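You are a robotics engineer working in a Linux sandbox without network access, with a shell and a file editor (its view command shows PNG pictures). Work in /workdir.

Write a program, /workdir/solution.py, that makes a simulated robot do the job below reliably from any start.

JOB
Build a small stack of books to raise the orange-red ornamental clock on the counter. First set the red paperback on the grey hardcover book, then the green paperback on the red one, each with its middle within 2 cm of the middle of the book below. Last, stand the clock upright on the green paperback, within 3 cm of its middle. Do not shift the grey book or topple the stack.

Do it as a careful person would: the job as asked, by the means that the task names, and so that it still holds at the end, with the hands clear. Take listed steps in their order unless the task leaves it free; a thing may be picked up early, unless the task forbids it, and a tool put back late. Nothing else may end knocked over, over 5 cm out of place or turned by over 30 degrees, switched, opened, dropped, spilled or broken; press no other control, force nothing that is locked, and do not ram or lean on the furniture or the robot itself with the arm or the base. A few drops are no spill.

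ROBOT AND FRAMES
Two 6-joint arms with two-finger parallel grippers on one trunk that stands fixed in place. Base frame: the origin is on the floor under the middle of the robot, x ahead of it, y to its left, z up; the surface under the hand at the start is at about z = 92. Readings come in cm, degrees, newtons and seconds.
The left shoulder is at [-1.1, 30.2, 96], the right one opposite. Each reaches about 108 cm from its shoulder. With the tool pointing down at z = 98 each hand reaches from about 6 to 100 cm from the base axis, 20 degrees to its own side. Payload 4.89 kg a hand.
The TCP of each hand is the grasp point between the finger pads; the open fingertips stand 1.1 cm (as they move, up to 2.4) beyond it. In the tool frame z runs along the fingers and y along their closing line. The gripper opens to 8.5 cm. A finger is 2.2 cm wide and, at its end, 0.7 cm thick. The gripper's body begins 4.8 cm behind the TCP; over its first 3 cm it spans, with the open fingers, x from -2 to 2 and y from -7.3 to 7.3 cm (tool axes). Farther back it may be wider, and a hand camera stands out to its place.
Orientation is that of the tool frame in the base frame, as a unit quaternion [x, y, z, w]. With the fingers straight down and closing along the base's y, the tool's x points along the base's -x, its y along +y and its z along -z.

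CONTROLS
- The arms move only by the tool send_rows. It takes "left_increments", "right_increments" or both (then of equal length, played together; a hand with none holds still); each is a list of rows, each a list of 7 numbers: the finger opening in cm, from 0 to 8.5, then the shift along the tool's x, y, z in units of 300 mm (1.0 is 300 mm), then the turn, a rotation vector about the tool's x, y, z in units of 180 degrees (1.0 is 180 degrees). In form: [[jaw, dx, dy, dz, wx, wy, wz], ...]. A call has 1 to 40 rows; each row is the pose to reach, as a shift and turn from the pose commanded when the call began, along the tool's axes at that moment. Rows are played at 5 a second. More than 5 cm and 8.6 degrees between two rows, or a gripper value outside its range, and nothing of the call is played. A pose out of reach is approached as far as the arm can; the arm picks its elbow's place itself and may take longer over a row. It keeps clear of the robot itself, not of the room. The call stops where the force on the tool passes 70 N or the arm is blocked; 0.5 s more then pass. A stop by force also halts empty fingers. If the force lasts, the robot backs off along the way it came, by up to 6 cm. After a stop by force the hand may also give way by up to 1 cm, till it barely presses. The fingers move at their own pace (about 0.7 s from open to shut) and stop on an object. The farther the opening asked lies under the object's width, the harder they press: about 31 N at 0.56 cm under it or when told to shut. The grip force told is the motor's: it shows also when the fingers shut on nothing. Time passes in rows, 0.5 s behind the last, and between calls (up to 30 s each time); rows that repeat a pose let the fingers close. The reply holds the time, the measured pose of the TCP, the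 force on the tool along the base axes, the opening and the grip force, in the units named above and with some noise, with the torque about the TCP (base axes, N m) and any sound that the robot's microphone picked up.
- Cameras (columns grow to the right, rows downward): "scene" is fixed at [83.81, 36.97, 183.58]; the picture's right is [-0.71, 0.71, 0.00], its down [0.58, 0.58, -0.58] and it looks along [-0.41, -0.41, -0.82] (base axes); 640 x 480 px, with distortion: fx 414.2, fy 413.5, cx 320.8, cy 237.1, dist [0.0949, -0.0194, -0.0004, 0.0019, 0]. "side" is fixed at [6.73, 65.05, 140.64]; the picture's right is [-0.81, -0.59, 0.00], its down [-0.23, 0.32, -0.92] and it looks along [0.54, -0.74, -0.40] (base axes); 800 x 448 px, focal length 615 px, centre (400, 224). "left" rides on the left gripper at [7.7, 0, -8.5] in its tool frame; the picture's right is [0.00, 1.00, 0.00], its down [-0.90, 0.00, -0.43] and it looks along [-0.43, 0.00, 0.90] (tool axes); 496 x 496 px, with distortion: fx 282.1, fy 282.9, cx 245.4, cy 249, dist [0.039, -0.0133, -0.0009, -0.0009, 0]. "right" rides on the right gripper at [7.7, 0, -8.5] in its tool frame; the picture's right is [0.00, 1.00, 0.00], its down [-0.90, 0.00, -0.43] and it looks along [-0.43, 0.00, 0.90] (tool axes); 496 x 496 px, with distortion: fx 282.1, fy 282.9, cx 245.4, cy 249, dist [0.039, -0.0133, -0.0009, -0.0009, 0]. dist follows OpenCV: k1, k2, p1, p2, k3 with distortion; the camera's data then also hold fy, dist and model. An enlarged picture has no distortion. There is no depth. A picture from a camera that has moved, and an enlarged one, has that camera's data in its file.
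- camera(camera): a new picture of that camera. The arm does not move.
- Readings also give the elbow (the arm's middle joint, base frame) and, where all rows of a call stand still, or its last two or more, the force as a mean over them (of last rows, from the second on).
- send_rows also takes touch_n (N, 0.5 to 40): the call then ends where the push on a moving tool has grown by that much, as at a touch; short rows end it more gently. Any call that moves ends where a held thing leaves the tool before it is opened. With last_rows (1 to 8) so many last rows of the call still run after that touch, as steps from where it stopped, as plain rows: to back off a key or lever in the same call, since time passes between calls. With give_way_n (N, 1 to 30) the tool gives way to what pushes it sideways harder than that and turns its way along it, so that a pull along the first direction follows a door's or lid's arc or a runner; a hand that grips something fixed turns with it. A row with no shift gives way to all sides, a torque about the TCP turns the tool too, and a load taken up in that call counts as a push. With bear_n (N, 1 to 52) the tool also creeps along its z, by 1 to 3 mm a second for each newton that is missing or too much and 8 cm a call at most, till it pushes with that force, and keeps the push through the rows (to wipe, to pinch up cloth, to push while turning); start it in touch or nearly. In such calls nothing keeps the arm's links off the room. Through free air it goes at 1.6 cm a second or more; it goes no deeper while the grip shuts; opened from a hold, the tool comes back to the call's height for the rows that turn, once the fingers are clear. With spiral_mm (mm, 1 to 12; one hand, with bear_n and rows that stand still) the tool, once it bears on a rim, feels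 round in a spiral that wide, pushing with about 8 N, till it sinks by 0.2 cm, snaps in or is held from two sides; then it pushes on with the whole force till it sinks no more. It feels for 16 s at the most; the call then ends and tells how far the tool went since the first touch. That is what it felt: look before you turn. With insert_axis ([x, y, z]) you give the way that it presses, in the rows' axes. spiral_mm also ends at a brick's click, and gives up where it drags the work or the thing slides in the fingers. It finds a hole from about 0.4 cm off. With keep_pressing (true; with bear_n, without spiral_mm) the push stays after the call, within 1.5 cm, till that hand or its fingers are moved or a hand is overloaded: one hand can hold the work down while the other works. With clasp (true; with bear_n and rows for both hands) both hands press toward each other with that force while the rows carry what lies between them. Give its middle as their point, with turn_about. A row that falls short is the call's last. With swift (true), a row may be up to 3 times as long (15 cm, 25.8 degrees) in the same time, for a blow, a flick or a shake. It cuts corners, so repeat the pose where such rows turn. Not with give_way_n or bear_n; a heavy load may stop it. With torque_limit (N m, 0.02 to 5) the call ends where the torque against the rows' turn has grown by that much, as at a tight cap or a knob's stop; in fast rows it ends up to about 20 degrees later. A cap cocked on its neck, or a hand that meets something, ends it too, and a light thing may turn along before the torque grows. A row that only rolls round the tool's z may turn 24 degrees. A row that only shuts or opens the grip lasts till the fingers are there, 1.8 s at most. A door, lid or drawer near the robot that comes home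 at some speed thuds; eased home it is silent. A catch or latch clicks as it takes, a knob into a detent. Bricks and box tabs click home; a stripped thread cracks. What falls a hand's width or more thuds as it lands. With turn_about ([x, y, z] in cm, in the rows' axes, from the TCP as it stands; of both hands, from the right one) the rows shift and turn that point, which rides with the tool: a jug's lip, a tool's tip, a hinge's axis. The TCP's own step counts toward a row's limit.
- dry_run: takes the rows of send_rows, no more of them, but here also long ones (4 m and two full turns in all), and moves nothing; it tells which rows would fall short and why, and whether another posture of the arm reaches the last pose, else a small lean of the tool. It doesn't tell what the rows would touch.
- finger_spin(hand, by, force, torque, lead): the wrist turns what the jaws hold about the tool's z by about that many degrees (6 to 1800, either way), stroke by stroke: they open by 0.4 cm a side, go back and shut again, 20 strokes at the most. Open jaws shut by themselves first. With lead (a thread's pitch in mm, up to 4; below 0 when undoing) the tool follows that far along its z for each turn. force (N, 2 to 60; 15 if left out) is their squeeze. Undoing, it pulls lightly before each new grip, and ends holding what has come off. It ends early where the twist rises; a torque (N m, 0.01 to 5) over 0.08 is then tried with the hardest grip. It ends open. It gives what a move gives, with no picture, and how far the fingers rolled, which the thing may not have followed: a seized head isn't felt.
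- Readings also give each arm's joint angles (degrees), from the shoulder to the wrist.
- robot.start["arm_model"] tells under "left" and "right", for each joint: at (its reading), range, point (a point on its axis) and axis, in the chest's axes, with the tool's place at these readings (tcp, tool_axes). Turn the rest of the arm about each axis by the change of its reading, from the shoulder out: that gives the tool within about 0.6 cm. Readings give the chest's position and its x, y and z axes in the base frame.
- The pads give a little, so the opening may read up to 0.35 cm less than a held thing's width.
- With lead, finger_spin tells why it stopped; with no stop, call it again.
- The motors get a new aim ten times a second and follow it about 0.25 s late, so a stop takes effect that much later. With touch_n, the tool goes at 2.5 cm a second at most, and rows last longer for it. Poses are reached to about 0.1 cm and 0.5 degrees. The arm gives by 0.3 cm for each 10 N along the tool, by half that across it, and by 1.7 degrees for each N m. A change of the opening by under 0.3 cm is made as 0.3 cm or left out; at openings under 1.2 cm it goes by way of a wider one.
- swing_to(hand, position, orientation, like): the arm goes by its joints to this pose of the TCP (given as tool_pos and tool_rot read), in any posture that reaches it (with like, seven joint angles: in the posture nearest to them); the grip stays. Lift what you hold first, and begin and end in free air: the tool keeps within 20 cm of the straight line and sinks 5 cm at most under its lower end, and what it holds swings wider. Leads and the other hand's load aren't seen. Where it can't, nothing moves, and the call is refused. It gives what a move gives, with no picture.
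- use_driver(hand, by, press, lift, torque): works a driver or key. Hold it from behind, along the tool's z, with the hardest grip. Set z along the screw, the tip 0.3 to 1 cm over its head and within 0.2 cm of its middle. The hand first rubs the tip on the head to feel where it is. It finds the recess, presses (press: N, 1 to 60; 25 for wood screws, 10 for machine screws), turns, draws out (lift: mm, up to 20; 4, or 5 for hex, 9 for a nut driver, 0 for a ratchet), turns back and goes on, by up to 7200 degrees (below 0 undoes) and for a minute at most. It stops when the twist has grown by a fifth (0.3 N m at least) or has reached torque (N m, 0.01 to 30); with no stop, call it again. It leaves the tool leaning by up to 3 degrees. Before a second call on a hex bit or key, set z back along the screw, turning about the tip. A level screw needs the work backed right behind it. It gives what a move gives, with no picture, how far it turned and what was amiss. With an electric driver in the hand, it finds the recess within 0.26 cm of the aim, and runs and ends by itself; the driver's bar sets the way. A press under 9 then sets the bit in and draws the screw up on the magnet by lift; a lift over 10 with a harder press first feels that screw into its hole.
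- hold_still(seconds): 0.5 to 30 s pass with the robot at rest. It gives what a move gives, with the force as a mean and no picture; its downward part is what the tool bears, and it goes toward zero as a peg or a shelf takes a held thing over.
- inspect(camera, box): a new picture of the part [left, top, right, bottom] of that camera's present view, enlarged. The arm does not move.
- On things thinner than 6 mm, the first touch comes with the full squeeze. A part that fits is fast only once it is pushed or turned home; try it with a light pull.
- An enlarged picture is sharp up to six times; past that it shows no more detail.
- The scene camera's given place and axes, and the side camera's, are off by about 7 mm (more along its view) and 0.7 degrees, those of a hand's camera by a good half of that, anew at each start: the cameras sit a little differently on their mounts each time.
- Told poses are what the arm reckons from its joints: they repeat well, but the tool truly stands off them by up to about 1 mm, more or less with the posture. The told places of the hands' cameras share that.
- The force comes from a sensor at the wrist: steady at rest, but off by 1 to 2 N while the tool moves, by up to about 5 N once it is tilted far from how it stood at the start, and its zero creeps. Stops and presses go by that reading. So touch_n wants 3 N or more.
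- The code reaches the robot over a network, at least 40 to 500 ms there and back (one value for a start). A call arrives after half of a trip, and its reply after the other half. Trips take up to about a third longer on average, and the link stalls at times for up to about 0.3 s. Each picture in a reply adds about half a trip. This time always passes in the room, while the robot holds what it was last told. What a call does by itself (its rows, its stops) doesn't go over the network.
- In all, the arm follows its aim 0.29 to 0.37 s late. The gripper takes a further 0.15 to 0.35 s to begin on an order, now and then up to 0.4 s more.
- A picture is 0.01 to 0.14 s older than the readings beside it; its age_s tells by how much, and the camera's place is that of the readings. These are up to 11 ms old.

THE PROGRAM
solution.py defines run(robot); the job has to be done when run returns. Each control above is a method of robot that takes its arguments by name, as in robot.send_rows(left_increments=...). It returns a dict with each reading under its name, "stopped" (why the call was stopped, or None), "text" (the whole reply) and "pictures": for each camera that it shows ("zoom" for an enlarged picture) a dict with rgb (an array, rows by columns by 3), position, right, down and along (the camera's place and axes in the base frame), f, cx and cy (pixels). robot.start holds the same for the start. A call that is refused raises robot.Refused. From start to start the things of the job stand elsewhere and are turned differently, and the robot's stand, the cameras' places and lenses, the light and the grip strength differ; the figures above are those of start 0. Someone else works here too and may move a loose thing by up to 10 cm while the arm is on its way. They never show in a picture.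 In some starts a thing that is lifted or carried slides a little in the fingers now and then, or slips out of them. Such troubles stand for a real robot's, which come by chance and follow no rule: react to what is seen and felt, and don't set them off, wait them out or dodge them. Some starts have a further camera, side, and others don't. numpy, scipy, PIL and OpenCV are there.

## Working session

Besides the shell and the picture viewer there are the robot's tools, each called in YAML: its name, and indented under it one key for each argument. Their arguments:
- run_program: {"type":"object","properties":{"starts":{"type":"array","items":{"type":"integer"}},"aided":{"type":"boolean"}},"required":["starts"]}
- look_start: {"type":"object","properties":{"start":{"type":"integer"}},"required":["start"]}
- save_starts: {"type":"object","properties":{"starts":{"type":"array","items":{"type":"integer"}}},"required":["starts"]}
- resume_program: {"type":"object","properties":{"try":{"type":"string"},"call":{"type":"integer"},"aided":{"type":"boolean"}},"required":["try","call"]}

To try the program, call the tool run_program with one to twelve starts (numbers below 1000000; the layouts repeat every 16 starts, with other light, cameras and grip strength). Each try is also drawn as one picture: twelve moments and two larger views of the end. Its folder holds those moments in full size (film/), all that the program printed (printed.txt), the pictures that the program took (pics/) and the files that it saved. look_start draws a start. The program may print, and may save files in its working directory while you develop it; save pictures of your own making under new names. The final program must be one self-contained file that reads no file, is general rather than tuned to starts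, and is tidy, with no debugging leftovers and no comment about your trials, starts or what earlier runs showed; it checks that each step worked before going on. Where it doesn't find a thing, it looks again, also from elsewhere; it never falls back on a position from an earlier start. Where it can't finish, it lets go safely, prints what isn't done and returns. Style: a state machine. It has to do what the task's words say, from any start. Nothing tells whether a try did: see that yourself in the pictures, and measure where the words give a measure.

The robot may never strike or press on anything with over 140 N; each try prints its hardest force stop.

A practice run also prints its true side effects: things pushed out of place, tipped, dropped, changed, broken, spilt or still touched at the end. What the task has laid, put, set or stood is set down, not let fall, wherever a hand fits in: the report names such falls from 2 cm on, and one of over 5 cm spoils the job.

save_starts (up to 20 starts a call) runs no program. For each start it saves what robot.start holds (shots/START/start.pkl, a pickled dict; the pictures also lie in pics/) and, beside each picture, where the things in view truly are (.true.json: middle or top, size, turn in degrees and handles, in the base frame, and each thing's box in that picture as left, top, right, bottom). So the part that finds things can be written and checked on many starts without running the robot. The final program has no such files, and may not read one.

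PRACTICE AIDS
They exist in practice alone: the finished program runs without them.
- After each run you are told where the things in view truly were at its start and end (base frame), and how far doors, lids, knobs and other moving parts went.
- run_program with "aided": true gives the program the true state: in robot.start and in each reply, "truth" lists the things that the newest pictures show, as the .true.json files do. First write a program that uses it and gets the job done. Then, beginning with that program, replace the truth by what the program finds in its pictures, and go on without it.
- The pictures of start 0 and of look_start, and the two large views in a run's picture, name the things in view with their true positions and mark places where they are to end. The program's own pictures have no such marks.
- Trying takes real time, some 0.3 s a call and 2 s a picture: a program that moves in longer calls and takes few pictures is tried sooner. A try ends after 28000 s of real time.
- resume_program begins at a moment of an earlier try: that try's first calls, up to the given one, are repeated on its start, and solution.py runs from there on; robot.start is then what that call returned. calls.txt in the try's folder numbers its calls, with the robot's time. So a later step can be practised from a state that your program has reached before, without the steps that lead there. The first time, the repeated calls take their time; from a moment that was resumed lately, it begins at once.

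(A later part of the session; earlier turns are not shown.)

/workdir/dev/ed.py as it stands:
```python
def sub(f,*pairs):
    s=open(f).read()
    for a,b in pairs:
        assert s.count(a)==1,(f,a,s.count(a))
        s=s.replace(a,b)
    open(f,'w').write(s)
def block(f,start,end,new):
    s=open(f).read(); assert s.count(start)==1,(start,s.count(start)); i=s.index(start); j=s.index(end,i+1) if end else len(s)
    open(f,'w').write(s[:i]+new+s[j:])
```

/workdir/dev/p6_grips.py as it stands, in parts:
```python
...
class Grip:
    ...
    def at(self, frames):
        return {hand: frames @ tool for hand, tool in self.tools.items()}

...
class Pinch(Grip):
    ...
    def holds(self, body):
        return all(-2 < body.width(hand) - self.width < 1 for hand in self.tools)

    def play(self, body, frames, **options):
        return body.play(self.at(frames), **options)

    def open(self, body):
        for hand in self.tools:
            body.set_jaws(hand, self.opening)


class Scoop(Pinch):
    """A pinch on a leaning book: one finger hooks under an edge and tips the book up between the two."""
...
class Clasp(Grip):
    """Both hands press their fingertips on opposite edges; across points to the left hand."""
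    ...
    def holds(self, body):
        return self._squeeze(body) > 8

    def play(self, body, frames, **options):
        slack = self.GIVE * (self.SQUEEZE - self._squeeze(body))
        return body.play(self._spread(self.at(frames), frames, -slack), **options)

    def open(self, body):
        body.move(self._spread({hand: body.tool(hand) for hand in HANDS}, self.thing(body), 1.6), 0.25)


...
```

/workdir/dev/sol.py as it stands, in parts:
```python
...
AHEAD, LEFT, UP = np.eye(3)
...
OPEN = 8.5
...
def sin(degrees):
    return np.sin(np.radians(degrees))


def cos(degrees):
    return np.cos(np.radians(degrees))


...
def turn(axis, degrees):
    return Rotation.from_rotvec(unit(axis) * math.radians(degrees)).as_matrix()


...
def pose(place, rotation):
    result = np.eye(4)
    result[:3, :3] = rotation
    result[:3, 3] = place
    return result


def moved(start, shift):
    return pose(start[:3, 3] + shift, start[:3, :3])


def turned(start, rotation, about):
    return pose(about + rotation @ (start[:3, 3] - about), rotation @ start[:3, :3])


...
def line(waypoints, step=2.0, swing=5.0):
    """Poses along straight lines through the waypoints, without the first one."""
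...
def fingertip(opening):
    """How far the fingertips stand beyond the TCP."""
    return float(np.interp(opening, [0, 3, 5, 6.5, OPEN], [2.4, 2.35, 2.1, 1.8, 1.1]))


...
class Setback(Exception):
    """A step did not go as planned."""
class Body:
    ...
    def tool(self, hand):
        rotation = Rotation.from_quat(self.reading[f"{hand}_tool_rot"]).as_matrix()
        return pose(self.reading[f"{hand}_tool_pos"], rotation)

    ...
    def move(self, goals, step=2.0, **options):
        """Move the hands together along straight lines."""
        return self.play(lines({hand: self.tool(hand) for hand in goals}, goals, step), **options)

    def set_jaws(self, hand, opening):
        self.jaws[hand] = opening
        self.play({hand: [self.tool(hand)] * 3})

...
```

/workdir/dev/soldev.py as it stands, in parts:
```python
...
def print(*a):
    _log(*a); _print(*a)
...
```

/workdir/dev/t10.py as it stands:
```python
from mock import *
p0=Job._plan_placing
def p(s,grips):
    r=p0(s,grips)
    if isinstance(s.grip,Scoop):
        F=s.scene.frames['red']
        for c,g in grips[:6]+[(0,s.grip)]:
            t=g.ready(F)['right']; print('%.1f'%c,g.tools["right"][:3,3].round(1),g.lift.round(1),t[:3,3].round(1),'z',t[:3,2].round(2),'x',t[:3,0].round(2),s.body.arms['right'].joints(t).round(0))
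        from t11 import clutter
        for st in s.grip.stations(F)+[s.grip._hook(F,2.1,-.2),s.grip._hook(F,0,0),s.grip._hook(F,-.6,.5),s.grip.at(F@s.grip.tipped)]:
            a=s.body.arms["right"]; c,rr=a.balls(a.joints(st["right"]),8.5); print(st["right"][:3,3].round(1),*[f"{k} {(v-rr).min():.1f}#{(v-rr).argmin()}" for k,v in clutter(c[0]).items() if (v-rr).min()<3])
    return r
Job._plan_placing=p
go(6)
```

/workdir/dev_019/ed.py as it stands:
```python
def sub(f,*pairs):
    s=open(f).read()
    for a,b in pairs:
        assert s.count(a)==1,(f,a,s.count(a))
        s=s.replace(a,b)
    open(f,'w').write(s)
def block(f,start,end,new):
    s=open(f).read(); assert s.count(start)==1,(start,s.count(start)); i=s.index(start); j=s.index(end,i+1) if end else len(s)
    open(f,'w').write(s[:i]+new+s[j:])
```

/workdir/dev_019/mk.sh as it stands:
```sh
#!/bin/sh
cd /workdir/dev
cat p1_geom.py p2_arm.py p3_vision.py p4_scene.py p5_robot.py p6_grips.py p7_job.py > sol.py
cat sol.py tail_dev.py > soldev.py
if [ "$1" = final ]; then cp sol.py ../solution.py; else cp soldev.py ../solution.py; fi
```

```bash
cd /workdir/dev; python3 - <<'EOF'
from ed import *
block('p6_grips.py', 'class Scoop(Pinch):', 'class Clasp(Grip):', '''class Scoop(Pinch):
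    """A pinch on a leaning book: one finger hooks under an edge and tips the book up between the two."""

    SLOPE, DEPTH, STANDOFF = 52.0, 2.2, 2.1

    def __init__(self, hand, tool, half, outward, upward, lift, cost):
        """outward and upward are in the book's frame; lift is the way out of its place."""
        super().__init__({hand: tool}, UP, 2 * half[2], OPEN, cost)
        self.hand, self.outward, self.upward, self.lift = hand, outward, upward, lift
        tipping = turn(np.cross(outward, upward), self.SLOPE)
        hook = (OPEN * cos(self.SLOPE) - self.width) / sin(self.SLOPE)
        square = moved(tool, (self.DEPTH + fingertip(OPEN) - hook) * outward + (OPEN - self.width) / 2 * upward)
        self.hooked = turned(square, tipping, half * (outward - upward))
        self.tipped = turned(np.eye(4), tipping, -half * outward)
        self.rise = np.abs(outward) @ half

    def _hook(self, frame, outward, upward):
        """The hand's pose, off that in which one finger is under the edge and the other on the cover."""
        return {self.hand: frame @ moved(self.hooked, outward * self.outward + upward * self.upward)}

    def ready(self, frame):
        return self._hook(frame, self.STANDOFF, 1.5)

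    def hover(self, frame):
        return self.stations(frame)[0]

    def stations(self, frame):
        before = self._hook(frame, self.STANDOFF, 5.0)
        return [{self.hand: moved(before[self.hand], self.lift)}, before, self.ready(frame)]

    def taken(self, frame):
        return moved(frame @ self.tipped, self.lift)

    def close(self, body, frame):
        """Feel for the cover, wedge the edge, tip the book up, take it deeper where it stands and lift it out."""
        normal = frame[:3, :3] @ self.upward
        if not body.move(self._hook(frame, self.STANDOFF, -2.2), 0.2, touch_n=4):
            raise Setback("the finger did not find the cover of the leaning book")
        error = body.tool(self.hand)[:3, 3] - self._hook(frame, 0, -0.1)[self.hand][:3, 3]
        frame = moved(frame, (error @ normal) * normal)
        self._pass(body, [self._hook(frame, *shift) for shift in ((self.STANDOFF, 0.25), (0.1, 0.15), (-0.6, 0.5))])
        body.set_jaws(self.hand, 0.0)
        self._pass(body, [{self.hand: moved(body.tool(self.hand), self.rise * normal)}])
        for depth, touch, opening in ((3.5, 5, self.width + 0.8), (2.2, 8, 0.0)):
            body.move({self.hand: body.tool(self.hand) @ pose(depth * UP, np.eye(3))}, 0.25, touch_n=touch)
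            body.set_jaws(self.hand, opening)
        if self.holds(body):
            self._pass(body, [{self.hand: moved(body.tool(self.hand), 4 * UP)}, self.at(self.taken(frame))], 1.2)

    def _pass(self, body, stations, step=0.4):
        path = line([body.tool(self.hand)] + [station[self.hand] for station in stations], step)
        stopped = body.play({self.hand: path})
        if stopped:
            raise Setback(f"tipping a book up was stopped: {stopped}")


''')
EOF
./mk.sh; sed -i 's/for st in s.grip.stations(F)+\[.*\]:/for st in s.grip.stations(F)+[s.grip._hook(F,2.1,-.2),s.grip._hook(F,0,0),s.grip._hook(F,-.6,.5),s.grip.at(F@s.grip.tipped)]:/' t10.py; python3 t10.py 2>&1 | tail -16
```

```text
86.1 [-3.   3.3  0. ] [ 1.7  6.1 18. ] [  66.2 -103.    88.7] z [-0.18 -0.64 -0.75] x [-0.75  0.58 -0.33] [[-45.  53.  65. 142. 125.  -8.]]
0.0 [-3.   3.3  0. ] [ 0.5  1.7 18. ] [  66.2 -103.    88.7] z [-0.18 -0.64 -0.75] x [-0.75  0.58 -0.33] [[-45.  53.  65. 142. 125.  -8.]]
[  65.8 -100.6  110.1]
[  65.3 -102.3   92.1]
[  66.2 -103.    88.7] tray 1.5#9 tester 2.8#14 arm 2.8#28 bench 2.9#9
[  66.7 -103.3   87.1] tray 0.7#11 tester 1.9#14 arm 1.4#28 bench 1.3#9
[  65.3 -105.    87.3] tray 0.9#14 arm 2.4#28 cradle 1.5#6 bench 1.5#9 radio 2.6#31
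[  64.8 -105.3   87.8] tray 1.5#14 cradle 1.1#6 bench 2.0#9 radio 2.2#31
[  62.6 -104.7   93.9]
  plan 2.6s red grey Scoop ['right'] cost 79.04801500414669 (0, -1) [-0.62 -0.79 -0.  ] land [ 0.   -0.82 -0.57]
  plan 0.3s green red Clasp ['left', 'right'] cost 4.009137594713567 (0, 1) [-0.02 -0.5  -0.87] [ 0.01  0.34 -0.94] land [ 0.   -0.5  -0.87] [-0.    0.34 -0.94]
  plan 0.3s clock green Pinch ['right'] cost 0.0 (47, 1) [ 0.  0. -1.] land [ 0.  0. -1.]
done: the red paperback is on the grey hardcover, 0.0 cm from its middle
done: the green paperback is on the red paperback, 0.0 cm from its middle
done: the clock is on the green paperback, 0.0 cm from its middle
6 rows 714 calls 56 5.3s
```

run_program:
  starts: [22,38,54,70]
  aided: true

```text
start 22: the program ran to its end; ended at 407 s after 156 calls; force stops 0; side effects: none; picture: runs/031_start22/film.png
truly, at the start (base frame, cm): paperback middle [62.2, -104.3, 86.4], turned 142.0 degrees; book middle [48.7, -4.0, 93.6], turned -180.0 degrees; paperback middle [58.7, 18.0, 93.5], turned 178.0 degrees; ceramic clock middle [74.6, -40.8, 101.3], turned -108.0 degrees; detergent drawer middle [31.6, 7.6, 78.8], slid to 0.0 (shut 0.0, open 15.0); wash temperature dial middle [25.6, -22.1, 81.9], turned to -60.0 degrees (shut -60.0, open 60.0)
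truly, at the end (base frame, cm): paperback middle [49.0, -4.1, 96.9], turned 85.0 degrees; book middle [48.8, -4.0, 93.6], turned 97.0 degrees; paperback middle [49.1, -4.9, 100.1], turned 62.0 degrees; ceramic clock middle [48.6, -4.5, 110.9], turned -133.0 degrees; wash temperature dial middle [25.6, -22.1, 81.9], turned to -60.0 degrees (shut -60.0, open 60.0); detergent drawer middle [31.6, 7.6, 78.8], slid to 0.0 (shut 0.0, open 15.0)
truly, parts that move: detergent drawer slides from 0 (shut) to 150 (open) mm: 0 at the start, 0 to 0 on the way, 0 at the end; wash temperature dial turns from -60 (shut) to 60 (open) degrees: -60 at the start, -60 to -60 on the way, -60 at the end; tester plus contact arm turns from 0 (shut) to 100 (open) degrees: 100 at the start, 100 to 100 on the way, 100 at the end; tester button slides from 0 (shut) to 3 (open) mm: -0 at the start, -0 to -0 on the way, -0 at the end; charging dock switch turns from -25 (shut) to 25 (open) degrees: -25 at the start, -25 to -25 on the way, -25 at the end; ultrasonic cleaner lid turns from 0 (shut) to 100 (open) degrees: -0 at the start, -0 to -0 on the way, -0 at the end; galley light switch turns from -6 (shut) to 6 (open) degrees: 6 at the start, 6 to 6 on the way, 6 at the end; galley faucet lever turns from 0 (shut) to 45 (open) degrees: 0 at the start, 0 to 0 on the way, 0 at the end
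done: the red paperback is on the grey hardcover, 0.3 cm from its middle
done: the green paperback is on the red paperback, 0.9 cm from its middle
done: the clock is on the green paperback, 0.6 cm from its middle

start 38: the program ran to its end; ended at 321 s after 144 calls; force stops 0; side effects: none; picture: runs/031_start38/film.png
truly, at the start (base frame, cm): paperback middle [62.2, -104.3, 86.4], turned 142.0 degrees; book middle [48.7, -4.0, 93.6], turned -180.0 degrees; paperback middle [58.7, 18.0, 93.5], turned 178.0 degrees; ceramic clock middle [74.6, -40.8, 101.3], turned -108.0 degrees; wash program dial middle [25.4, -35.0, 79.7], turned to 0.0 degrees (shut 0.0, open 260.0)
truly, at the end (base frame, cm): paperback middle [49.2, -1.9, 96.9], turned -101.0 degrees; book middle [48.8, -4.0, 93.6], turned -96.0 degrees; paperback middle [49.5, -1.8, 100.1], turned -95.0 degrees; ceramic clock middle [49.3, -1.7, 110.9], turned -132.0 degrees; wash temperature dial middle [25.6, -22.1, 81.9], turned to -60.0 degrees (shut -60.0, open 60.0)
truly, parts that move: wash program dial turns from 0 (shut) to 260 (open) degrees: 0 at the start, 0 to 0 on the way, 0 at the end; tester plus contact arm turns from 0 (shut) to 100 (open) degrees: 100 at the start, 100 to 100 on the way, 100 at the end; tester button slides from 0 (shut) to 3 (open) mm: -0 at the start, -0 to -0 on the way, -0 at the end; charging dock switch turns from -25 (shut) to 25 (open) degrees: -25 at the start, -25 to -25 on the way, -25 at the end; ultrasonic cleaner lid turns from 0 (shut) to 100 (open) degrees: -0 at the start, -0 to -0 on the way, -0 at the end; wash temperature dial turns from -60 (shut) to 60 (open) degrees: -60 at the start, -60 to -60 on the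 way, -60 at the end; washer start button slides from 0 (shut) to 3 (open) mm: -0 at the start, -0 to -0 on the way, -0 at the end; galley light switch turns from -6 (shut) to 6 (open) degrees: 6 at the start, 6 to 6 on the way, 6 at the end
GRASP: the fingers met something on their way to the green paperback
done: the red paperback is on the grey hardcover, 0.9 cm from its middle
done: the green paperback is on the red paperback, 0.3 cm from its middle
done: the clock is on the green paperback, 0.3 cm from its middle

start 54: the program ran to its end; ended at 338 s after 156 calls; force stops 0; side effects: none; picture: runs/031_start54/film.png
truly, at the start (base frame, cm): paperback middle [62.2, -104.3, 86.4], turned 142.0 degrees; book middle [48.7, -4.0, 93.6], turned -180.0 degrees; paperback middle [58.7, 18.0, 93.5], turned 178.0 degrees; ceramic clock middle [74.6, -40.8, 101.3], turned -108.0 degrees; detergent drawer middle [31.6, 7.6, 78.8], slid to 0.0 (shut 0.0, open 15.0); wash temperature dial middle [25.6, -22.1, 81.9], turned to -60.0 degrees (shut -60.0, open 60.0)
truly, at the end (base frame, cm): paperback middle [48.4, -4.8, 96.9], turned 88.0 degrees; book middle [48.8, -4.0, 93.6], turned 68.0 degrees; paperback middle [48.5, -4.5, 100.1], turned -90.0 degrees; ceramic clock middle [48.3, -4.0, 110.9], turned -134.0 degrees; wash temperature dial middle [25.6, -22.1, 81.9], turned to -60.0 degrees (shut -60.0, open 60.0); detergent drawer middle [31.6, 7.6, 78.8], slid to 0.0 (shut 0.0, open 15.0)
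truly, parts that move: detergent drawer slides from 0 (shut) to 150 (open) mm: 0 at the start, 0 to 0 on the way, 0 at the end; wash temperature dial turns from -60 (shut) to 60 (open) degrees: -60 at the start, -60 to -60 on the way, -60 at the end; tester plus contact arm turns from 0 (shut) to 100 (open) degrees: 100 at the start, 100 to 100 on the way, 100 at the end; tester button slides from 0 (shut) to 3 (open) mm: -0 at the start, -0 to -0 on the way, -0 at the end; charging dock switch turns from -25 (shut) to 25 (open) degrees: -25 at the start, -25 to -25 on the way, -25 at the end; ultrasonic cleaner lid turns from 0 (shut) to 100 (open) degrees: -0 at the start, -0 to -0 on the way, -0 at the end; galley faucet lever turns from 0 (shut) to 45 (open) degrees: 0 at the start, 0 to 0 on the way, 0 at the end; wash program dial turns from 0 (shut) to 260 (open) degrees: 0 at the start, 0 to 0 on the way, 0 at the end
done: the red paperback is on the grey hardcover, 0.9 cm from its middle
done: the green paperback is on the red paperback, 0.3 cm from its middle
done: the clock is on the green paperback, 0.7 cm from its middle

start 70: the program ran to its end; ended at 273 s after 127 calls; force stops 0; side effects: none; picture: runs/031_start70/film.png
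truly, at the start (base frame, cm): paperback middle [62.2, -104.3, 86.4], turned 142.0 degrees; book middle [48.7, -4.0, 93.6], turned -180.0 degrees; paperback middle [58.7, 18.0, 93.5], turned 178.0 degrees; ceramic clock middle [74.6, -40.8, 101.3], turned -108.0 degrees; red fuse middle [35.0, -82.0, 82.5], turned 90.0 degrees; detergent drawer middle [31.6, 7.6, 78.8], slid to 0.0 (shut 0.0, open 15.0)
truly, at the end (base frame, cm): paperback middle [48.7, -3.3, 96.9], turned -164.0 degrees; book middle [48.7, -4.0, 93.6], turned -107.0 degrees; paperback middle [49.4, -3.5, 100.1], turned -156.0 degrees; ceramic clock middle [49.4, -3.2, 110.9], turned -132.0 degrees; detergent drawer middle [31.6, 7.6, 78.8], slid to 0.0 (shut 0.0, open 15.0)
truly, parts that move: detergent drawer slides from 0 (shut) to 150 (open) mm: 0 at the start, 0 to 0 on the way, 0 at the end; tester plus contact arm turns from 0 (shut) to 100 (open) degrees: 100 at the start, 100 to 100 on the way, 100 at the end; tester button slides from 0 (shut) to 3 (open) mm: -0 at the start, -0 to -0 on the way, -0 at the end; charging dock switch turns from -25 (shut) to 25 (open) degrees: -25 at the start, -25 to -25 on the way, -25 at the end; ultrasonic cleaner lid turns from 0 (shut) to 100 (open) degrees: -0 at the start, -0 to -0 on the way, -0 at the end; wash program dial turns from 0 (shut) to 260 (open) degrees: 0 at the start, 0 to 0 on the way, 0 at the end; washer power button slides from 0 (shut) to 3 (open) mm: -0 at the start, -0 to -0 on the way, -0 at the end; galley light switch turns from -6 (shut) to 6 (open) degrees: 6 at the start, 6 to 6 on the way, 6 at the end
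done: the red paperback is on the grey hardcover, 0.4 cm from its middle
done: the green paperback is on the red paperback, 0.7 cm from its middle
done: the clock is on the green paperback, 0.6 cm from its middle
```

```bash
cd /workdir/runs; grep -v '^[A-Z_]* \(red\|None\|green\|clock\)$' 031_start38/log.txt | sed 's/| clock[^|]*|/|/' | cut -c1-250 | sed -n 18,110p | grep -v '^  #.*rows.* w8.[45]*[0-9]  $' 
```

```text
  #25 t71.8 rows 3 r[62.63, -104.74, 92.29] F[0.7, 0.4, 0.3] w4.22  
  #26 t74.5 rows 9 r[62.22, -106.07, 90.68] F[0.7, 0.2, 0.7] w4.22  
  #27 t76.5 rows 3 r[62.21, -106.06, 90.71] F[0.6, 0.1, 3.0] w3.4  
  #28 t81.5 rows 20 r[62.75, -102.5, 112.46] F[0.0, 0.2, -2.6] w3.4  
  #29 t90.4 rows 37 r[56.89, -50.95, 109.91] F[0.1, -0.4, -3.2] w3.4  
  see4 #33 0.5s green (59.2 18.2 93.5) s0 q0.85/151 d0.71 e(0.5 0.2 0.0) | red (53.6 -49.2 107.5) s24 q0.93/277 d0.67 e(0.3 -0.2 0.2) | grey (49.3 -1.2 93.6) s0 q0.72/379 d0.87 e(0.6 2.8 0.0)
     in hand [-2.5  3.7 -0. ] [-0.4  -0.92  0.01]
  #34 t97.7 rows 19 r[54.01, -24.89, 108.57] F[1.1, -1.1, -4.1] w3.4  
  see5 #38 0.6s green (59.0 18.4 93.5) s0 q0.85/178 d0.59 e(0.3 0.4 0.0) | red (51.2 -22.2 105.8) s37 q0.96/196 d0.47 e(0.3 0.0 -0.1) | grey (49.4 -1.0 93.6) s0 q0.72/391 d0.87 e(0.7 3.0 0.0)
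     in hand [-2.4  4.1 -0. ] [-0.4  -0.92  0.01]
  #39 t104.9 rows 19 r[51.86, -3.23, 107.13] F[1.9, -1.5, -4.7] w3.4  
  see6 #43 0.6s green (59.0 18.3 93.5) s0 q0.85/149 d0.73 e(0.3 0.3 0.0) | red (49.4 0.4 104.7) s34 q0.89/141 d0.54 e(0.2 0.2 -0.1) | grey (49.4 -1.2 93.6) s0 q0.71/350 d0.99 e(0.7 2.8 0.0)
     in hand [-2.5  4.4 -0. ] [-0.4  -0.92  0.  ]
  #44 t108.6 rows 2 r[51.96, -3.62, 105.96] F[1.7, -1.3, -4.6] w3.4  
  #45 t113.9 rows 27 r[51.95, -3.62, 102.12] F[1.8, -1.1, -3.8] w3.4 stopped in row 23 (right hand): the force on the tool changed by as much as was asked; the commanded pose now  
  see7 #49 0.4s green (59.1 18.3 93.5) s0 q0.83/127 d0.76 e(0.4 0.3 0.0) | red (49.5 -0.0 99.6) s35 q0.88/155 d0.55 e(0.3 0.3 -0.2) | grey (49.3 -1.4 93.6) s0 q0.72/327 d0.98 e(0.6 2.6 0.0)
     in hand [-2.4  4.4 -0.1] [-0.4  -0.92  0.  ]
  #50 t118.2 rows 3 r[51.87, -3.56, 102.01] F[2.1, -0.9, -3.3] w6.07  
  #51 t124.0 rows 24 r[51.95, -8.36, 100.68] F[1.2, -1.0, -2.2] w6.07  
  #52 t125.9 rows 5 r[52.0, -10.28, 107.52] F[1.7, -1.4, -2.4] w6.07  
  see8 #57 0.6s green (59.1 18.3 93.5) s0 q0.78/201 d0.68 e(0.4 0.3 0.0) | red (49.2 -2.1 96.9) s0 q0.90/254 d0.41 e(-0.0 -0.2 0.0) | grey (49.0 -1.2 93.6) s0 q0.68/448 d0.83 e(0.2 2.8 0.0)
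   plan 0.3s green red Clasp ['left', 'right'] cost 4.000856921015423 (0, 1) [ 0.01 -0.5  -0.87] [-0.    0.34 -0.94]
  see9 #64 2.6s green (59.0 18.3 93.5) s0 q0.65/190 d0.76 e(0.3 0.3 0.0) | red (49.1 -2.0 96.9) s0 q0.89/112 d0.76 e(-0.1 -0.1 0.0) | grey (48.7 -1.5 93.6) s0 q0.69/295 d0.87 e(-0.1 2.5 0.0)
  #66 t161.4 rows 15 l[58.94, 26.57, 96.31] F[0.1, 0.5, -0.9] w8.51 r[59.02, 10.23, 96.37] F[-0.3, -0.4, 0.4] w8.51 stopped in row 12 (right hand): the force on the tool changed by as much as was asked; the commanded pose now  
GRASP: the fingers met something on their way to the green paperback
  see10 #72 2.6s green (66.6 15.1 93.5) s0 q0.87/261 d0.42 e(-0.1 0.3 0.0) | red (49.1 -2.0 96.9) s0 q0.84/127 d0.82 e(-0.1 -0.1 0.0) | grey (48.7 -1.8 93.6) s0 q0.72/289 d0.79 e(-0.1 2.2 0.0)
  see11 #78 0.6s green (66.8 15.1 93.5) s0 q0.90/193 d0.50 e(0.1 0.3 0.0) | red (49.5 -1.8 96.9) s0 q0.91/257 d0.39 e(0.3 0.1 0.0) | grey (48.2 -1.8 93.6) s0 q0.65/427 d1.00 e(-0.6 2.2 0.0)
   plan 0.4s green red Clasp ['left', 'right'] cost 4.001255591372793 (0, 1) [-0.01 -0.5  -0.87] [ 0.    0.34 -0.94]
  see12 #84 0.6s green (66.8 15.2 93.5) s0 q0.77/234 d0.52 e(0.1 0.4 0.0) | red (49.5 -1.8 96.9) s0 q0.83/125 d1.93 e(0.3 0.1 0.0) | grey (48.6 -2.1 93.6) s0 q0.73/281 d0.70 e(-0.2 1.9 0.0)
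  see13 #99 1.8s green (49.5 -1.8 102.6) s0 q0.75/163 d1.39 e(-0.1 0.1 -0.0) | red (49.5 -1.8 96.9) s0 q0.74/95 d4.02 e(0.3 0.1 0.0) | grey (48.6 -2.1 93.6) s0 q0.72/256 d2.36 e(-0.2 1.9 0.0)
     in hand [0.1 6.9 0.6] [ 0.1 -6.9  0.6] [ 0.   -0.49 -0.87] [-0.    0.33 -0.94]
  #101 t233.7 rows 14 l[49.45, 5.16, 100.61] F[0.3, 2.7, -2.2] w8.51 r[49.57, -8.74, 100.64] F[0.2, -3.1, 0.5] w8.51 stopped in row 9 (right hand): the force on the tool changed by as much as was asked; the commanded pose now l 
  see14 #105 4.2s green (49.4 -1.8 100.0) s0 q0.71/158 d1.72 e(0.0 0.0 -0.1) | red (49.5 -1.8 96.9) s0 q0.64/36 d5.45 e(0.3 0.1 0.0) | grey (48.6 -2.3 93.6) s0 q0.70/260 d1.06 e(-0.2 1.7 0.0)
     in hand [0.1 7.  0.6] [ 0.1 -6.9  0.6] [ 0.   -0.49 -0.87] [-0.    0.33 -0.94]
  see15 #113 2.1s green (49.6 -1.7 100.1) s0 q0.90/271 d0.36 e(0.2 0.1 0.0) | red (49.4 -1.8 96.9) s0 q0.79/78 d0.75 e(0.2 0.1 0.0) | grey (48.5 -2.3 93.6) s0 q0.73/437 d0.74 e(-0.3 1.7 0.0)
   plan 0.3s clock green Pinch ['right'] cost 0.0 (47, 1) [ 0. -0. -1.]
  #114 t260.1 rows 16 r[74.89, -40.83, 115.42] F[-0.9, -0.2, 0.2] w7.84  
  see16 #118 2.0s green (49.5 -1.7 100.1) s0 q0.87/216 d0.56 e(0.1 0.1 0.0) | red (49.4 -1.8 96.9) s0 q0.75/68 d1.10 e(0.2 0.1 0.0) | grey (48.5 -2.3 93.6) s0 q0.70/317 d1.09 e(-0.3 1.7 0.0)
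  #119 t265.1 rows 1 r[74.53, -40.56, 115.41] F[0.2, -0.3, -0.5] w7.84  
  #120 t269.8 rows 19 r[74.7, -40.49, 106.45] F[-0.3, -0.1, 0.4] w7.84  
  #121 t271.9 rows 3 r[74.68, -40.55, 106.4] F[-0.1, 0.1, 0.2] w5.59  
  #122 t277.7 rows 23 r[61.12, -19.34, 114.49] F[0.0, -0.3, -3.8] w5.62  
  see17 #126 2.7s green (49.5 -1.7 100.1) s0 q0.87/248 d0.41 e(0.1 0.1 0.0) | red (49.4 -1.8 96.9) s0 q0.68/82 d0.97 e(0.2 0.1 0.0) | grey (48.7 -2.3 93.6) s0 q0.72/427 d0.74 e(-0.1 1.7 0.0)
     in hand [ 4.8 -0.  -0. ] [-1.    0.01 -0.02]
  #127 t288.2 rows 24 r[49.57, -1.64, 120.76] F[0.3, -0.5, -4.2] w5.62  
  see18 #131 7.1s green (49.5 -1.7 100.1) s0 q0.87/225 d0.41 e(0.1 0.1 0.0) | red (49.4 -1.8 96.9) s0 q0.75/68 d1.09 e(0.2 0.1 0.0) | grey (48.7 -2.2 93.6) s0 q0.70/361 d0.84 e(-0.1 1.8 0.0)
     in hand [ 4.7 -0.  -0.1] [-1.    0.01 -0.02]
  #132 t298.4 rows 2 r[49.57, -1.69, 119.29] F[0.1, 0.4, -3.5] w5.62  
  #133 t303.0 rows 27 r[49.54, -1.66, 116.05] F[0.5, 0.7, -2.5] w5.62 stopped in row 19 (right hand): the force on the tool changed by as much as was asked; the commanded pose now  
  see19 #137 4.7s green (49.6 -1.7 100.1) s0 q0.85/206 d0.42 e(0.2 0.1 0.0) | red (49.4 -1.8 96.9) s0 q0.75/68 d1.10 e(0.2 0.1 0.0) | grey (48.8 -2.3 93.6) s0 q0.66/361 d0.99 e(-0.0 1.7 0.0)
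     in hand [ 4.6 -0.1 -0.1] [-1.    0.01 -0.03]
  #138 t311.4 rows 3 r[49.55, -1.65, 116.05] F[-0.4, -0.2, 0.3] w7.81  
  #139 t313.5 rows 6 r[49.37, -1.71, 125.05] F[0.2, 0.0, -0.2] w7.81  
  see20 #144 5.1s green (49.6 -1.7 100.1) s0 q0.84/221 d0.45 e(0.1 0.1 0.0) | red (49.3 -1.8 96.9) s0 q0.79/78 d0.77 e(0.1 0.1 0.0) | grey (48.6 -2.3 93.6) s0 q0.73/435 d0.73 e(-0.2 1.7 0.0)
done: the red paperback is on the grey hardcover, 0.9 cm from its middle
done: the green paperback is on the red paperback, 0.3 cm from its middle
done: the clock is on the green paperback, 0.3 cm from its middle
```

```bash
cd /workdir/dev; grep 'see[0-3] ' ../runs/031_start38/log.txt | sed 's/green.*| grey/grey/'; cat replay.py t_one.py bench.py; cat vis.py | head -40
```

```text
  see0 #0 7.2s grey (49.0 -2.6 93.6) s0 q0.72/384 d0.93 e(0.3 1.4 -0.0)
  see1 #5 2.7s grey (49.0 -2.6 93.6) s0 q0.70/311 d0.98 e(0.3 1.4 -0.0)
  see2 #10 2.5s grey (49.0 -2.6 93.6) s0 q0.72/307 d0.95 e(0.3 1.4 -0.0)
  see3 #16 3.2s grey (49.3 -1.5 93.6) s0 q0.71/312 d0.85 e(0.6 2.5 0.0)
import glob,pickle,os,re,numpy as np
from sol import *
import vis
from data import shot
def groups(run):
    fs=sorted(glob.glob(f'/workdir/runs/{run}/pics/*.png')); fs=[f for f in fs if re.search(r'/\d+_(scene|left|right|side)\.png',f)]
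    n=len([f for f in fs if '/000_' in f])
    return [fs[i:i+n] for i in range(0,len(fs),n)]
def views_at(run,k,widths={}):
    """k-th look of a run (0 = start)"""
    d,_=shot(0); pics={re.search(r'_(\w+)\.png$',os.path.basename(f)).group(1):vis.load(f) for f in groups(run)[k]}
    balls=[];tools={}
    st=f'/workdir/runs/{run}/see{k}.pkl'; st=pickle.load(open(st,'rb')) if os.path.exists(st) else None
    for h in HANDS:
        p=pics[h]; R=np.column_stack([p['right'],p['down'],p['along']])@CAMERA_AXES.T
        R=Rotation.from_matrix(R).as_matrix(); T=pose(p['position']-R@CAMERA_PLACE,R); tools[h]=T
        a=Arm(h,d); c,r=a.balls(np.nan_to_num(a.joints(T)),widths.get(h,8.5)); balls.append((c[0],r))
    balls=st['balls'] if st else [np.concatenate(x) for x in zip(*balls)]
    return [View(p,c in HANDS,balls) for c,p in pics.items()],[p['rgb'] for p in pics.values()],tools,st
def which(run,num): return next(i for i,g in enumerate(groups(run)) if any(f'/{num:03d}_' in f for f in g))
from bench import *
import draw,mont
run,k,name=sys.argv[1],int(sys.argv[2]),sys.argv[3]
sc,views,rgb,st=seq(run,upto=k)
print({a:b['centre'] for a,b in st['truth'].items()}); FITS.clear()
if st['held']: sc.check_held(st['held'],st['thing'],mkgrip(st),views)
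sc.update(views,st['held'])
fs=[f for f in FITS if f.name==name]; tr=np.array(st['truth'][name]['centre'])
b=max(fs,key=lambda f:f.score); F=sc.frames[name].copy(); F[:3,3]=tr; t=Fit(name,F,views,sc.others(name),0.4,(0.1,0.1,1e-3,1e-3,1e-3,10))
print(fmt(b),fmt(t)); A=draw.draw_fit(b,rgb,400); B=draw.draw_fit(t,rgb,400)
from PIL import Image
mont.mont(A+[Image.new('RGB',(1,1))]*(4-len(A))+B,4,'/tmp/a.png')
from replay import *
import sys,time,sol
FITS=[]
_f0=Fit.__init__
def _f(s,name,*a,**k): _f0(s,name,*a,**k); s.name=name; FITS.append(s)
Fit.__init__=_f
def mkgrip(st):
    k,tools,across=st['grip']; return Grip(tools,across,0,0,0)
def fmt(f): return '(%.1f %.1f %.1f) s%.0f q%.2f/%.0f sc%.0f d%.1f'%(*f.frame[:3,3],slant(f.frame),f.quality,f.seen,f.score,f.doubt)
def seq(run,N=30,drop=(),verbose=False,upto=None):
    sc=Scene(); prev=None; bad=n=0; T=0; errs=[]
    for k in range(min(N,len(glob.glob(f'/workdir/runs/{run}/see*.pkl')))):
        views,rgb,tools,st=views_at(run,k); held=st['held']; tr={a:np.array(b['centre']) for a,b in st['truth'].items()}
        if 'side' in drop and len(views)==4: views=views[:3] if k else views[:3]
        if prev and prev!=held and prev in st['frames']:
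            F=st['frames'][prev]
            if np.linalg.norm(F[:3,3]-tr[prev])>5: F=sc.frames[prev]
            if slant(F)<3: F=squared(prev,F,tr[prev][2]-np.abs(F[2,:3])@SHAPES[prev].half)
            sc.put(prev,F)
        if upto==k: return sc,views,rgb,st
        t=time.process_time(); FITS.clear()
        if held:
            F=st['thing']
            if np.linalg.norm(F[:3,3]-tr[held])>6 and held in sc.frames: sc.put(held,moved(sc.frames[held],tr[held]-sc.frames[held][:3,3]))
            else: sc.check_held(held,F,mkgrip(st),views)
        sc.update(views,held); T+=time.process_time()-t; prev=held; n+=1; out=[]
        for name in SHAPES:
            lost=name not in sc.frames or False
            e=sc.frames[name][:3,3]-tr[name] if name in sc.frames and name in tr else np.zeros(3); errs.append(np.linalg.norm(e))
            if lost or np.abs(e).max()>1.2 or verbose:
                fs=[f for f in FITS if f.name==name]; b=max(fs,key=lambda f:f.score)
                near_=min(fs,key=lambda f:np.linalg.norm(f.frame[:3,3]-tr.get(name,0))-0.01*f.score)
                out.append(f'{name}{"*" if name==held else ""} {"LOST" if lost else ""} e{e.round(1)} stay {fmt(fs[0])}'+(f' best {fmt(b)}' if b is not fs[0] else '')+(f' near {fmt(near_)}' if near_ is not b and near_ is not fs[0] else ''))
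        if out: bad+=1; print(f'  {run} {k} held={held}:',' | '.join(out))
    print(run,'looks',n,'bad',bad,'rms %.2f'%np.sqrt(np.mean(np.minimum(errs,2)**2)),'%.1fs'%T,flush=True)
if __name__=='__main__':
    for r in sys.argv[2:]: seq(r,int(sys.argv[1]))
import json, numpy as np, cv2
from PIL import Image
def load(path):
    d=json.load(open(path.replace('.png','.json')))
    for k in('position','right','down','along'): d[k]=np.array(d[k])
    d['rgb']=np.array(Image.open(path).convert('RGB')); return d
def proj(d,P):
    P=np.asarray(P,float); q=(P-d['position'])@np.column_stack([d['right'],d['down'],d['along']])
    x=q[...,0]/q[...,2]; y=q[...,1]/q[...,2]
    k1,k2,p1,p2,k3=d.get('dist',[0]*5); r=x*x+y*y; s=1+r*(k1+r*(k2+r*k3))
    return np.stack([d['f']*(x*s+2*p1*x*y+p2*(r+2*x*x))+d['cx'],d.get('fy',d['f'])*(y*s+p1*(r+2*y*y)+2*p2*x*y)+d['cy']],-1)
def rect(d,o,a,b,ra,rb,px=20,grid=1):
    A,B=np.meshgrid(np.arange(ra[0],ra[1],1/px),np.arange(rb[1],rb[0],-1/px))
    uv=proj(d,np.array(o)+A[...,None]*np.array(a)+B[...,None]*np.array(b)).astype(np.float32)
    im=cv2.remap(d['rgb'],uv[...,0],uv[...,1],cv2.INTER_CUBIC)
    if grid:
        for i in range(int(ra[0]),int(ra[1])+1):
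            if i%grid: continue
            for j in range(int(rb[0]),int(rb[1])+1):
                if j%grid: continue
                cv2.circle(im,(int((i-ra[0])*px),int((rb[1]-j)*px)),2 if (i%(5*grid)==0 and j%(5*grid)==0) else 1,(0,255,0) if i and j else (255,255,0),-1)
    return Image.fromarray(im)
def ray(d,uv):
    K=np.array([[d['f'],0,d['cx']],[0,d.get('fy',d['f']),d['cy']],[0,0,1]])
    x,y=cv2.undistortPoints(np.array([[uv]],float),K,np.array(d.get('dist',[0]*5),float))[0,0]
    v=d['along']+x*d['right']+y*d['down']; return v/np.linalg.norm(v)
def hit(d,uv,z):
    v=ray(d,uv); return d['position']+v*(z-d['position'][2])/v[2]
```

```bash
cd /workdir/dev; python3 t_one.py 031_start38 4 grey | tail -3; cat draw.py
```

```text
  031_start38 3 held=None: grey  e[0.6 2.5 0. ] stay (49.5 -0.6 93.6) s0 q0.71/312 sc136 d0.9 best (49.1 -4.0 93.6) s0 q0.80/317 sc198 d0.6 near (49.1 -4.0 93.6) s0 q0.80/317 sc198 d0.6
{'red': [53.3, -49.0, 107.3], 'grey': [48.7, -4.0, 93.6], 'green': [58.7, 18.0, 93.5], 'clock': [74.6, -40.8, 101.3]}
(49.5 -4.0 93.6) s0 q0.78/396 sc227 d0.7 (48.7 -4.0 93.6) s0 q0.51/382 sc8 d0.5
from sol import *
def draw_fit(fit,pics,size=300):
    from PIL import Image
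    ims=[]
    for shift,view,scale,edges in fit._edges():
        rgb=pics[fit.views.index(view)]
        _,px,runs,nrm,border=edges; px=px+scale*fit.change[shift]
        c=view.project(fit.frame[:3,3]); R=scale*(np.linalg.norm(fit.shape.half)+3); k=size/(2*R)
        M=np.array([[k,0,-k*(c[0]-R)],[0,k,-k*(c[1]-R)]]); im=cv2.warpAffine(rgb,M,(size,size),flags=cv2.INTER_CUBIC)
        slack=math.hypot(1.2,0.15*scale)
        off,st=find_edges(fit.shape,view,edges,scale*fit.change[shift],3*slack)
        for p,r,n,b,o,s_ in zip(px,runs,nrm,border,off,st):
            a=M@np.r_[p-r*.8,1]; e=M@np.r_[p+r*.8,1]
            good=abs(o)<slack and s_>0.3
            cv2.line(im,tuple(a.round().astype(int)),tuple(e.round().astype(int)),((0,255,0) if b else (0,255,255)) if good else (0,0,255),1)
        ims.append(Image.fromarray(im))
    return ims
```

View /tmp/a.png

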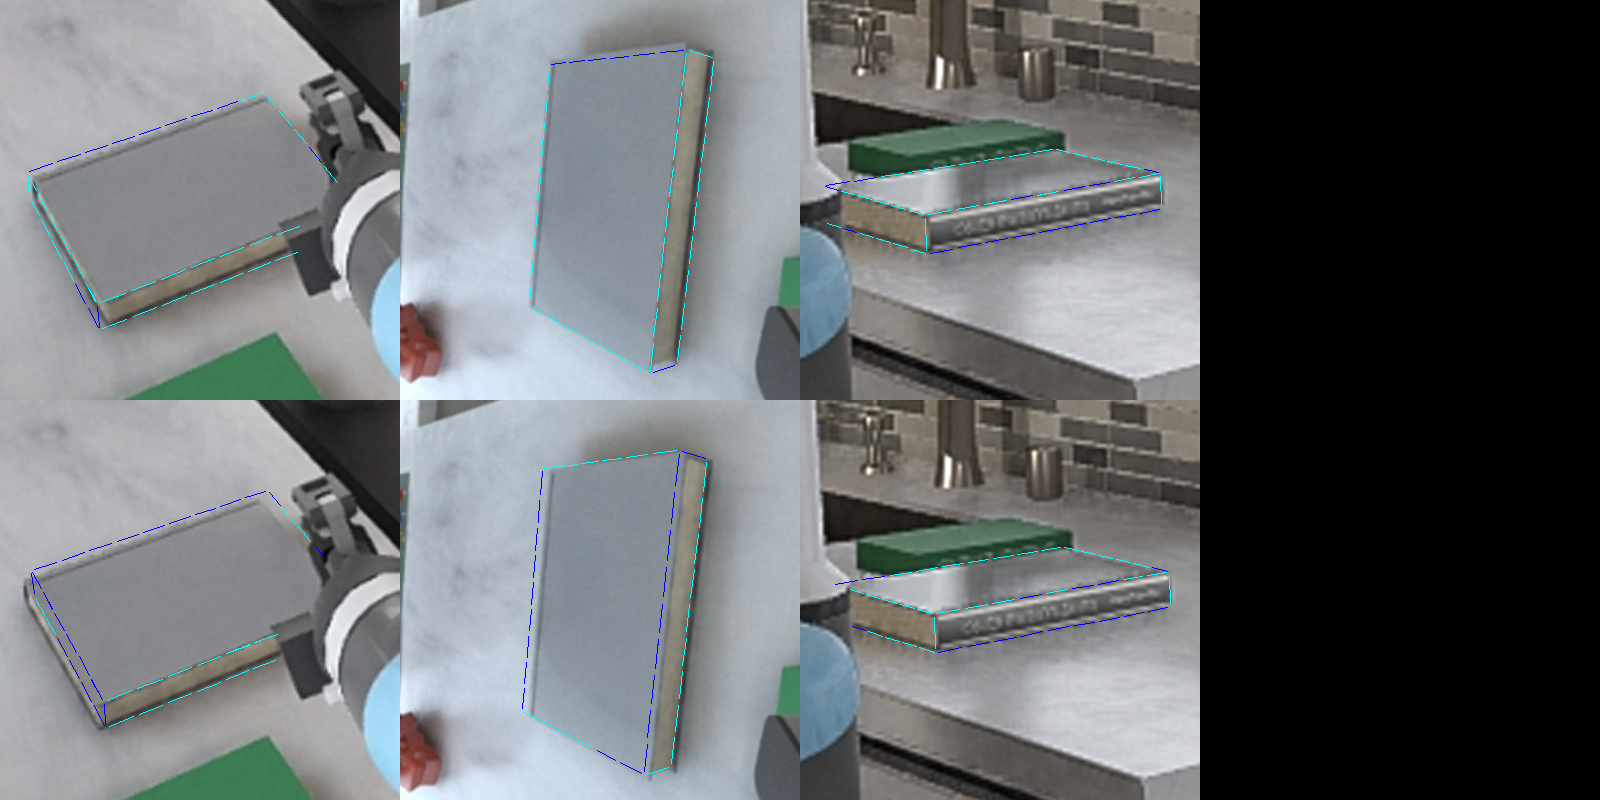

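```bash
cd /workdir/dev; cat > errs.py <<'EOF'
import re,sys,glob,numpy as np
for f in sorted(sum((glob.glob(f'/workdir/runs/{p}*/log.txt') for p in sys.argv[1:]),[])):
    E={}
    for l in open(f):
        m=re.match(r'  see(\d+) ',l)
        if not m: continue
        for n,e in re.findall(r'(green|red|clock|grey) \([^|]*e\(([-\d. ]+)\)',l):
            e=np.array(e.split(),float); E.setdefault(n,[]).append((int(m.group(1)),np.hypot(*e[:2])))
    print(f.split('/')[-2], *(f"| {n} med {np.median([x[1] for x in v]):.1f} "+','.join(f'{k}:{e:.1f}' for k,e in v if e>1.3)[:60] for n,v in E.items()))
EOF
python3 errs.py 01[789] 027 031
```

```text
017_start10
017_start11
017_start12
017_start13
017_start14
017_start15
017_start4
017_start8
017_start9
018_start12 | green med 1.6 9:3.8,10:3.7,11:1.9,12:1.6,13:2.3,14:2.9,15:2.8,16:2.7,19:1. | red med 123.5 8:95.5,16:97.8,18:95.6,19:95.2,20:95.1,22:121.7,23:124.4,24: | clock med 0.6 8:5.7,22:4.5 | grey med 0.4 
018_start13 | green med 0.2  | red med 0.3 11:77.6,12:93.7,13:75.2,14:75.2,15:75.2,20:75.5,25:85.4,26:7 | clock med 0.4  | grey med 0.5 29:7.4,30:7.4,31:7.4,32:7.4,33:7.4,34:7.4,35:7.4,36:7.4,37:7
018_start16 | green med 1.3 14:2.6,15:1.5,16:1.6,17:1.6,18:1.5,19:1.3,20:1.3,25:2.2,26:1 | red med 93.8 9:91.2,10:72.8,11:72.7,12:72.7,13:72.8,14:72.7,15:73.8,16:74 | clock med 0.2  | grey med 0.3 
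018_start17 | green med 0.4  | red med 0.2  | clock med 0.9 0:1.4,1:1.3 | grey med 0.4 
018_start18 | green med 0.5  | red med 0.9 18:93.7,22:99.1,23:98.5,24:108.0 | clock med 0.4  | grey med 0.3 
018_start19 | green med 0.6  | red med 91.0 12:82.2,13:91.2,14:90.8,15:90.7,16:91.4,17:91.5,18:91.1,19:9 | clock med 0.2  | grey med 0.3 
018_start20 | green med 0.1  | red med 0.8 7:4.3,8:4.3,9:2.9,10:2.9,19:4.2,20:4.2,21:3.1,22:3.1,27:4.2, | clock med 0.2  | grey med 0.3 
018_start21 | green med 0.2  | red med 0.1  | clock med 0.7 0:1.4 | grey med 0.2 
018_start23 | green med 1.3 9:3.9,10:2.1,11:1.7,12:1.7,13:1.6,14:1.8,15:1.8,16:1.8,17:1. | red med 75.3 8:57.3,9:68.0,10:57.0,11:57.3,12:47.2,13:47.4,14:93.3,15:93. | clock med 0.8 7:12.1,8:11.6,12:40.5,13:62.7 | grey med 0.3 
018_start24 | green med 0.1  | red med 0.2  | clock med 0.6  | grey med 0.4 
018_start25 | green med 2.2 15:1.3,20:1.4,21:1.6,22:1.7,23:2.4,27:2.3,28:2.3,29:2.8,30:3 | red med 84.3 13:34.9,18:92.4,19:92.4,20:92.4,21:92.4,22:100.3,23:100.1,27 | clock med 0.3  | grey med 0.4 13:43.7,15:4.7,16:4.3,17:4.4,18:4.4,19:47.9,20:1.9,21:1.4,22
018_start26 | green med 0.2  | red med 106.3 8:48.5,9:103.8,10:104.7,11:105.3,12:105.8,13:106.5,14:106.1, | clock med 0.6  | grey med 1.1 
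019_start12 | green med 0.2  | red med 0.1  | clock med 0.5  | grey med 0.1 
019_start13 | green med 0.3  | red med 0.1  | clock med 0.6  | grey med 0.4 
019_start16 | green med 0.1  | red med 0.1  | clock med 0.3  | grey med 0.1 
019_start18 | green med 0.6  | red med 0.3  | clock med 0.2  | grey med 0.9 
019_start19 | green med 0.3  | red med 0.1  | clock med 0.2  | grey med 0.4 
019_start20 | green med 0.4  | red med 0.4  | clock med 0.3  | grey med 0.4 
019_start23 | green med 0.2  | red med 0.4  | clock med 0.5  | grey med 0.3 
019_start24 | green med 0.4  | red med 0.1  | clock med 0.7  | grey med 0.3 
019_start25 | green med 0.3  | red med 0.4 7:4.7,8:4.7 | clock med 0.4  | grey med 0.2 
019_start26 | green med 0.3  | red med 0.4  | clock med 0.7  | grey med 0.5 
027_start22 | green med 0.3  | red med 0.3 5:1.4 | clock med 0.6  | grey med 0.6 
027_start6 | green med 0.5  | red med 0.7  | clock med 1.1  | grey med 0.6 
031_start22 | green med 0.3  | red med 0.5  | clock med 0.1  | grey med 0.3 3:1.7,4:2.0,5:2.2,6:2.1,7:1.9
031_start38 | green med 0.4  | red med 0.3 0:5.6 | clock med 0.2  | grey med 1.9 0:1.4,1:1.4,2:1.4,3:2.6,4:2.9,5:3.1,6:2.9,7:2.7,8:2.8,9:2.5,
031_start54 | green med 0.4  | red med 0.2 0:3.3 | clock med 0.3  | grey med 0.4 
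031_start70 | green med 0.5  | red med 0.1  | clock med 0.2  | grey med 0.6 
```

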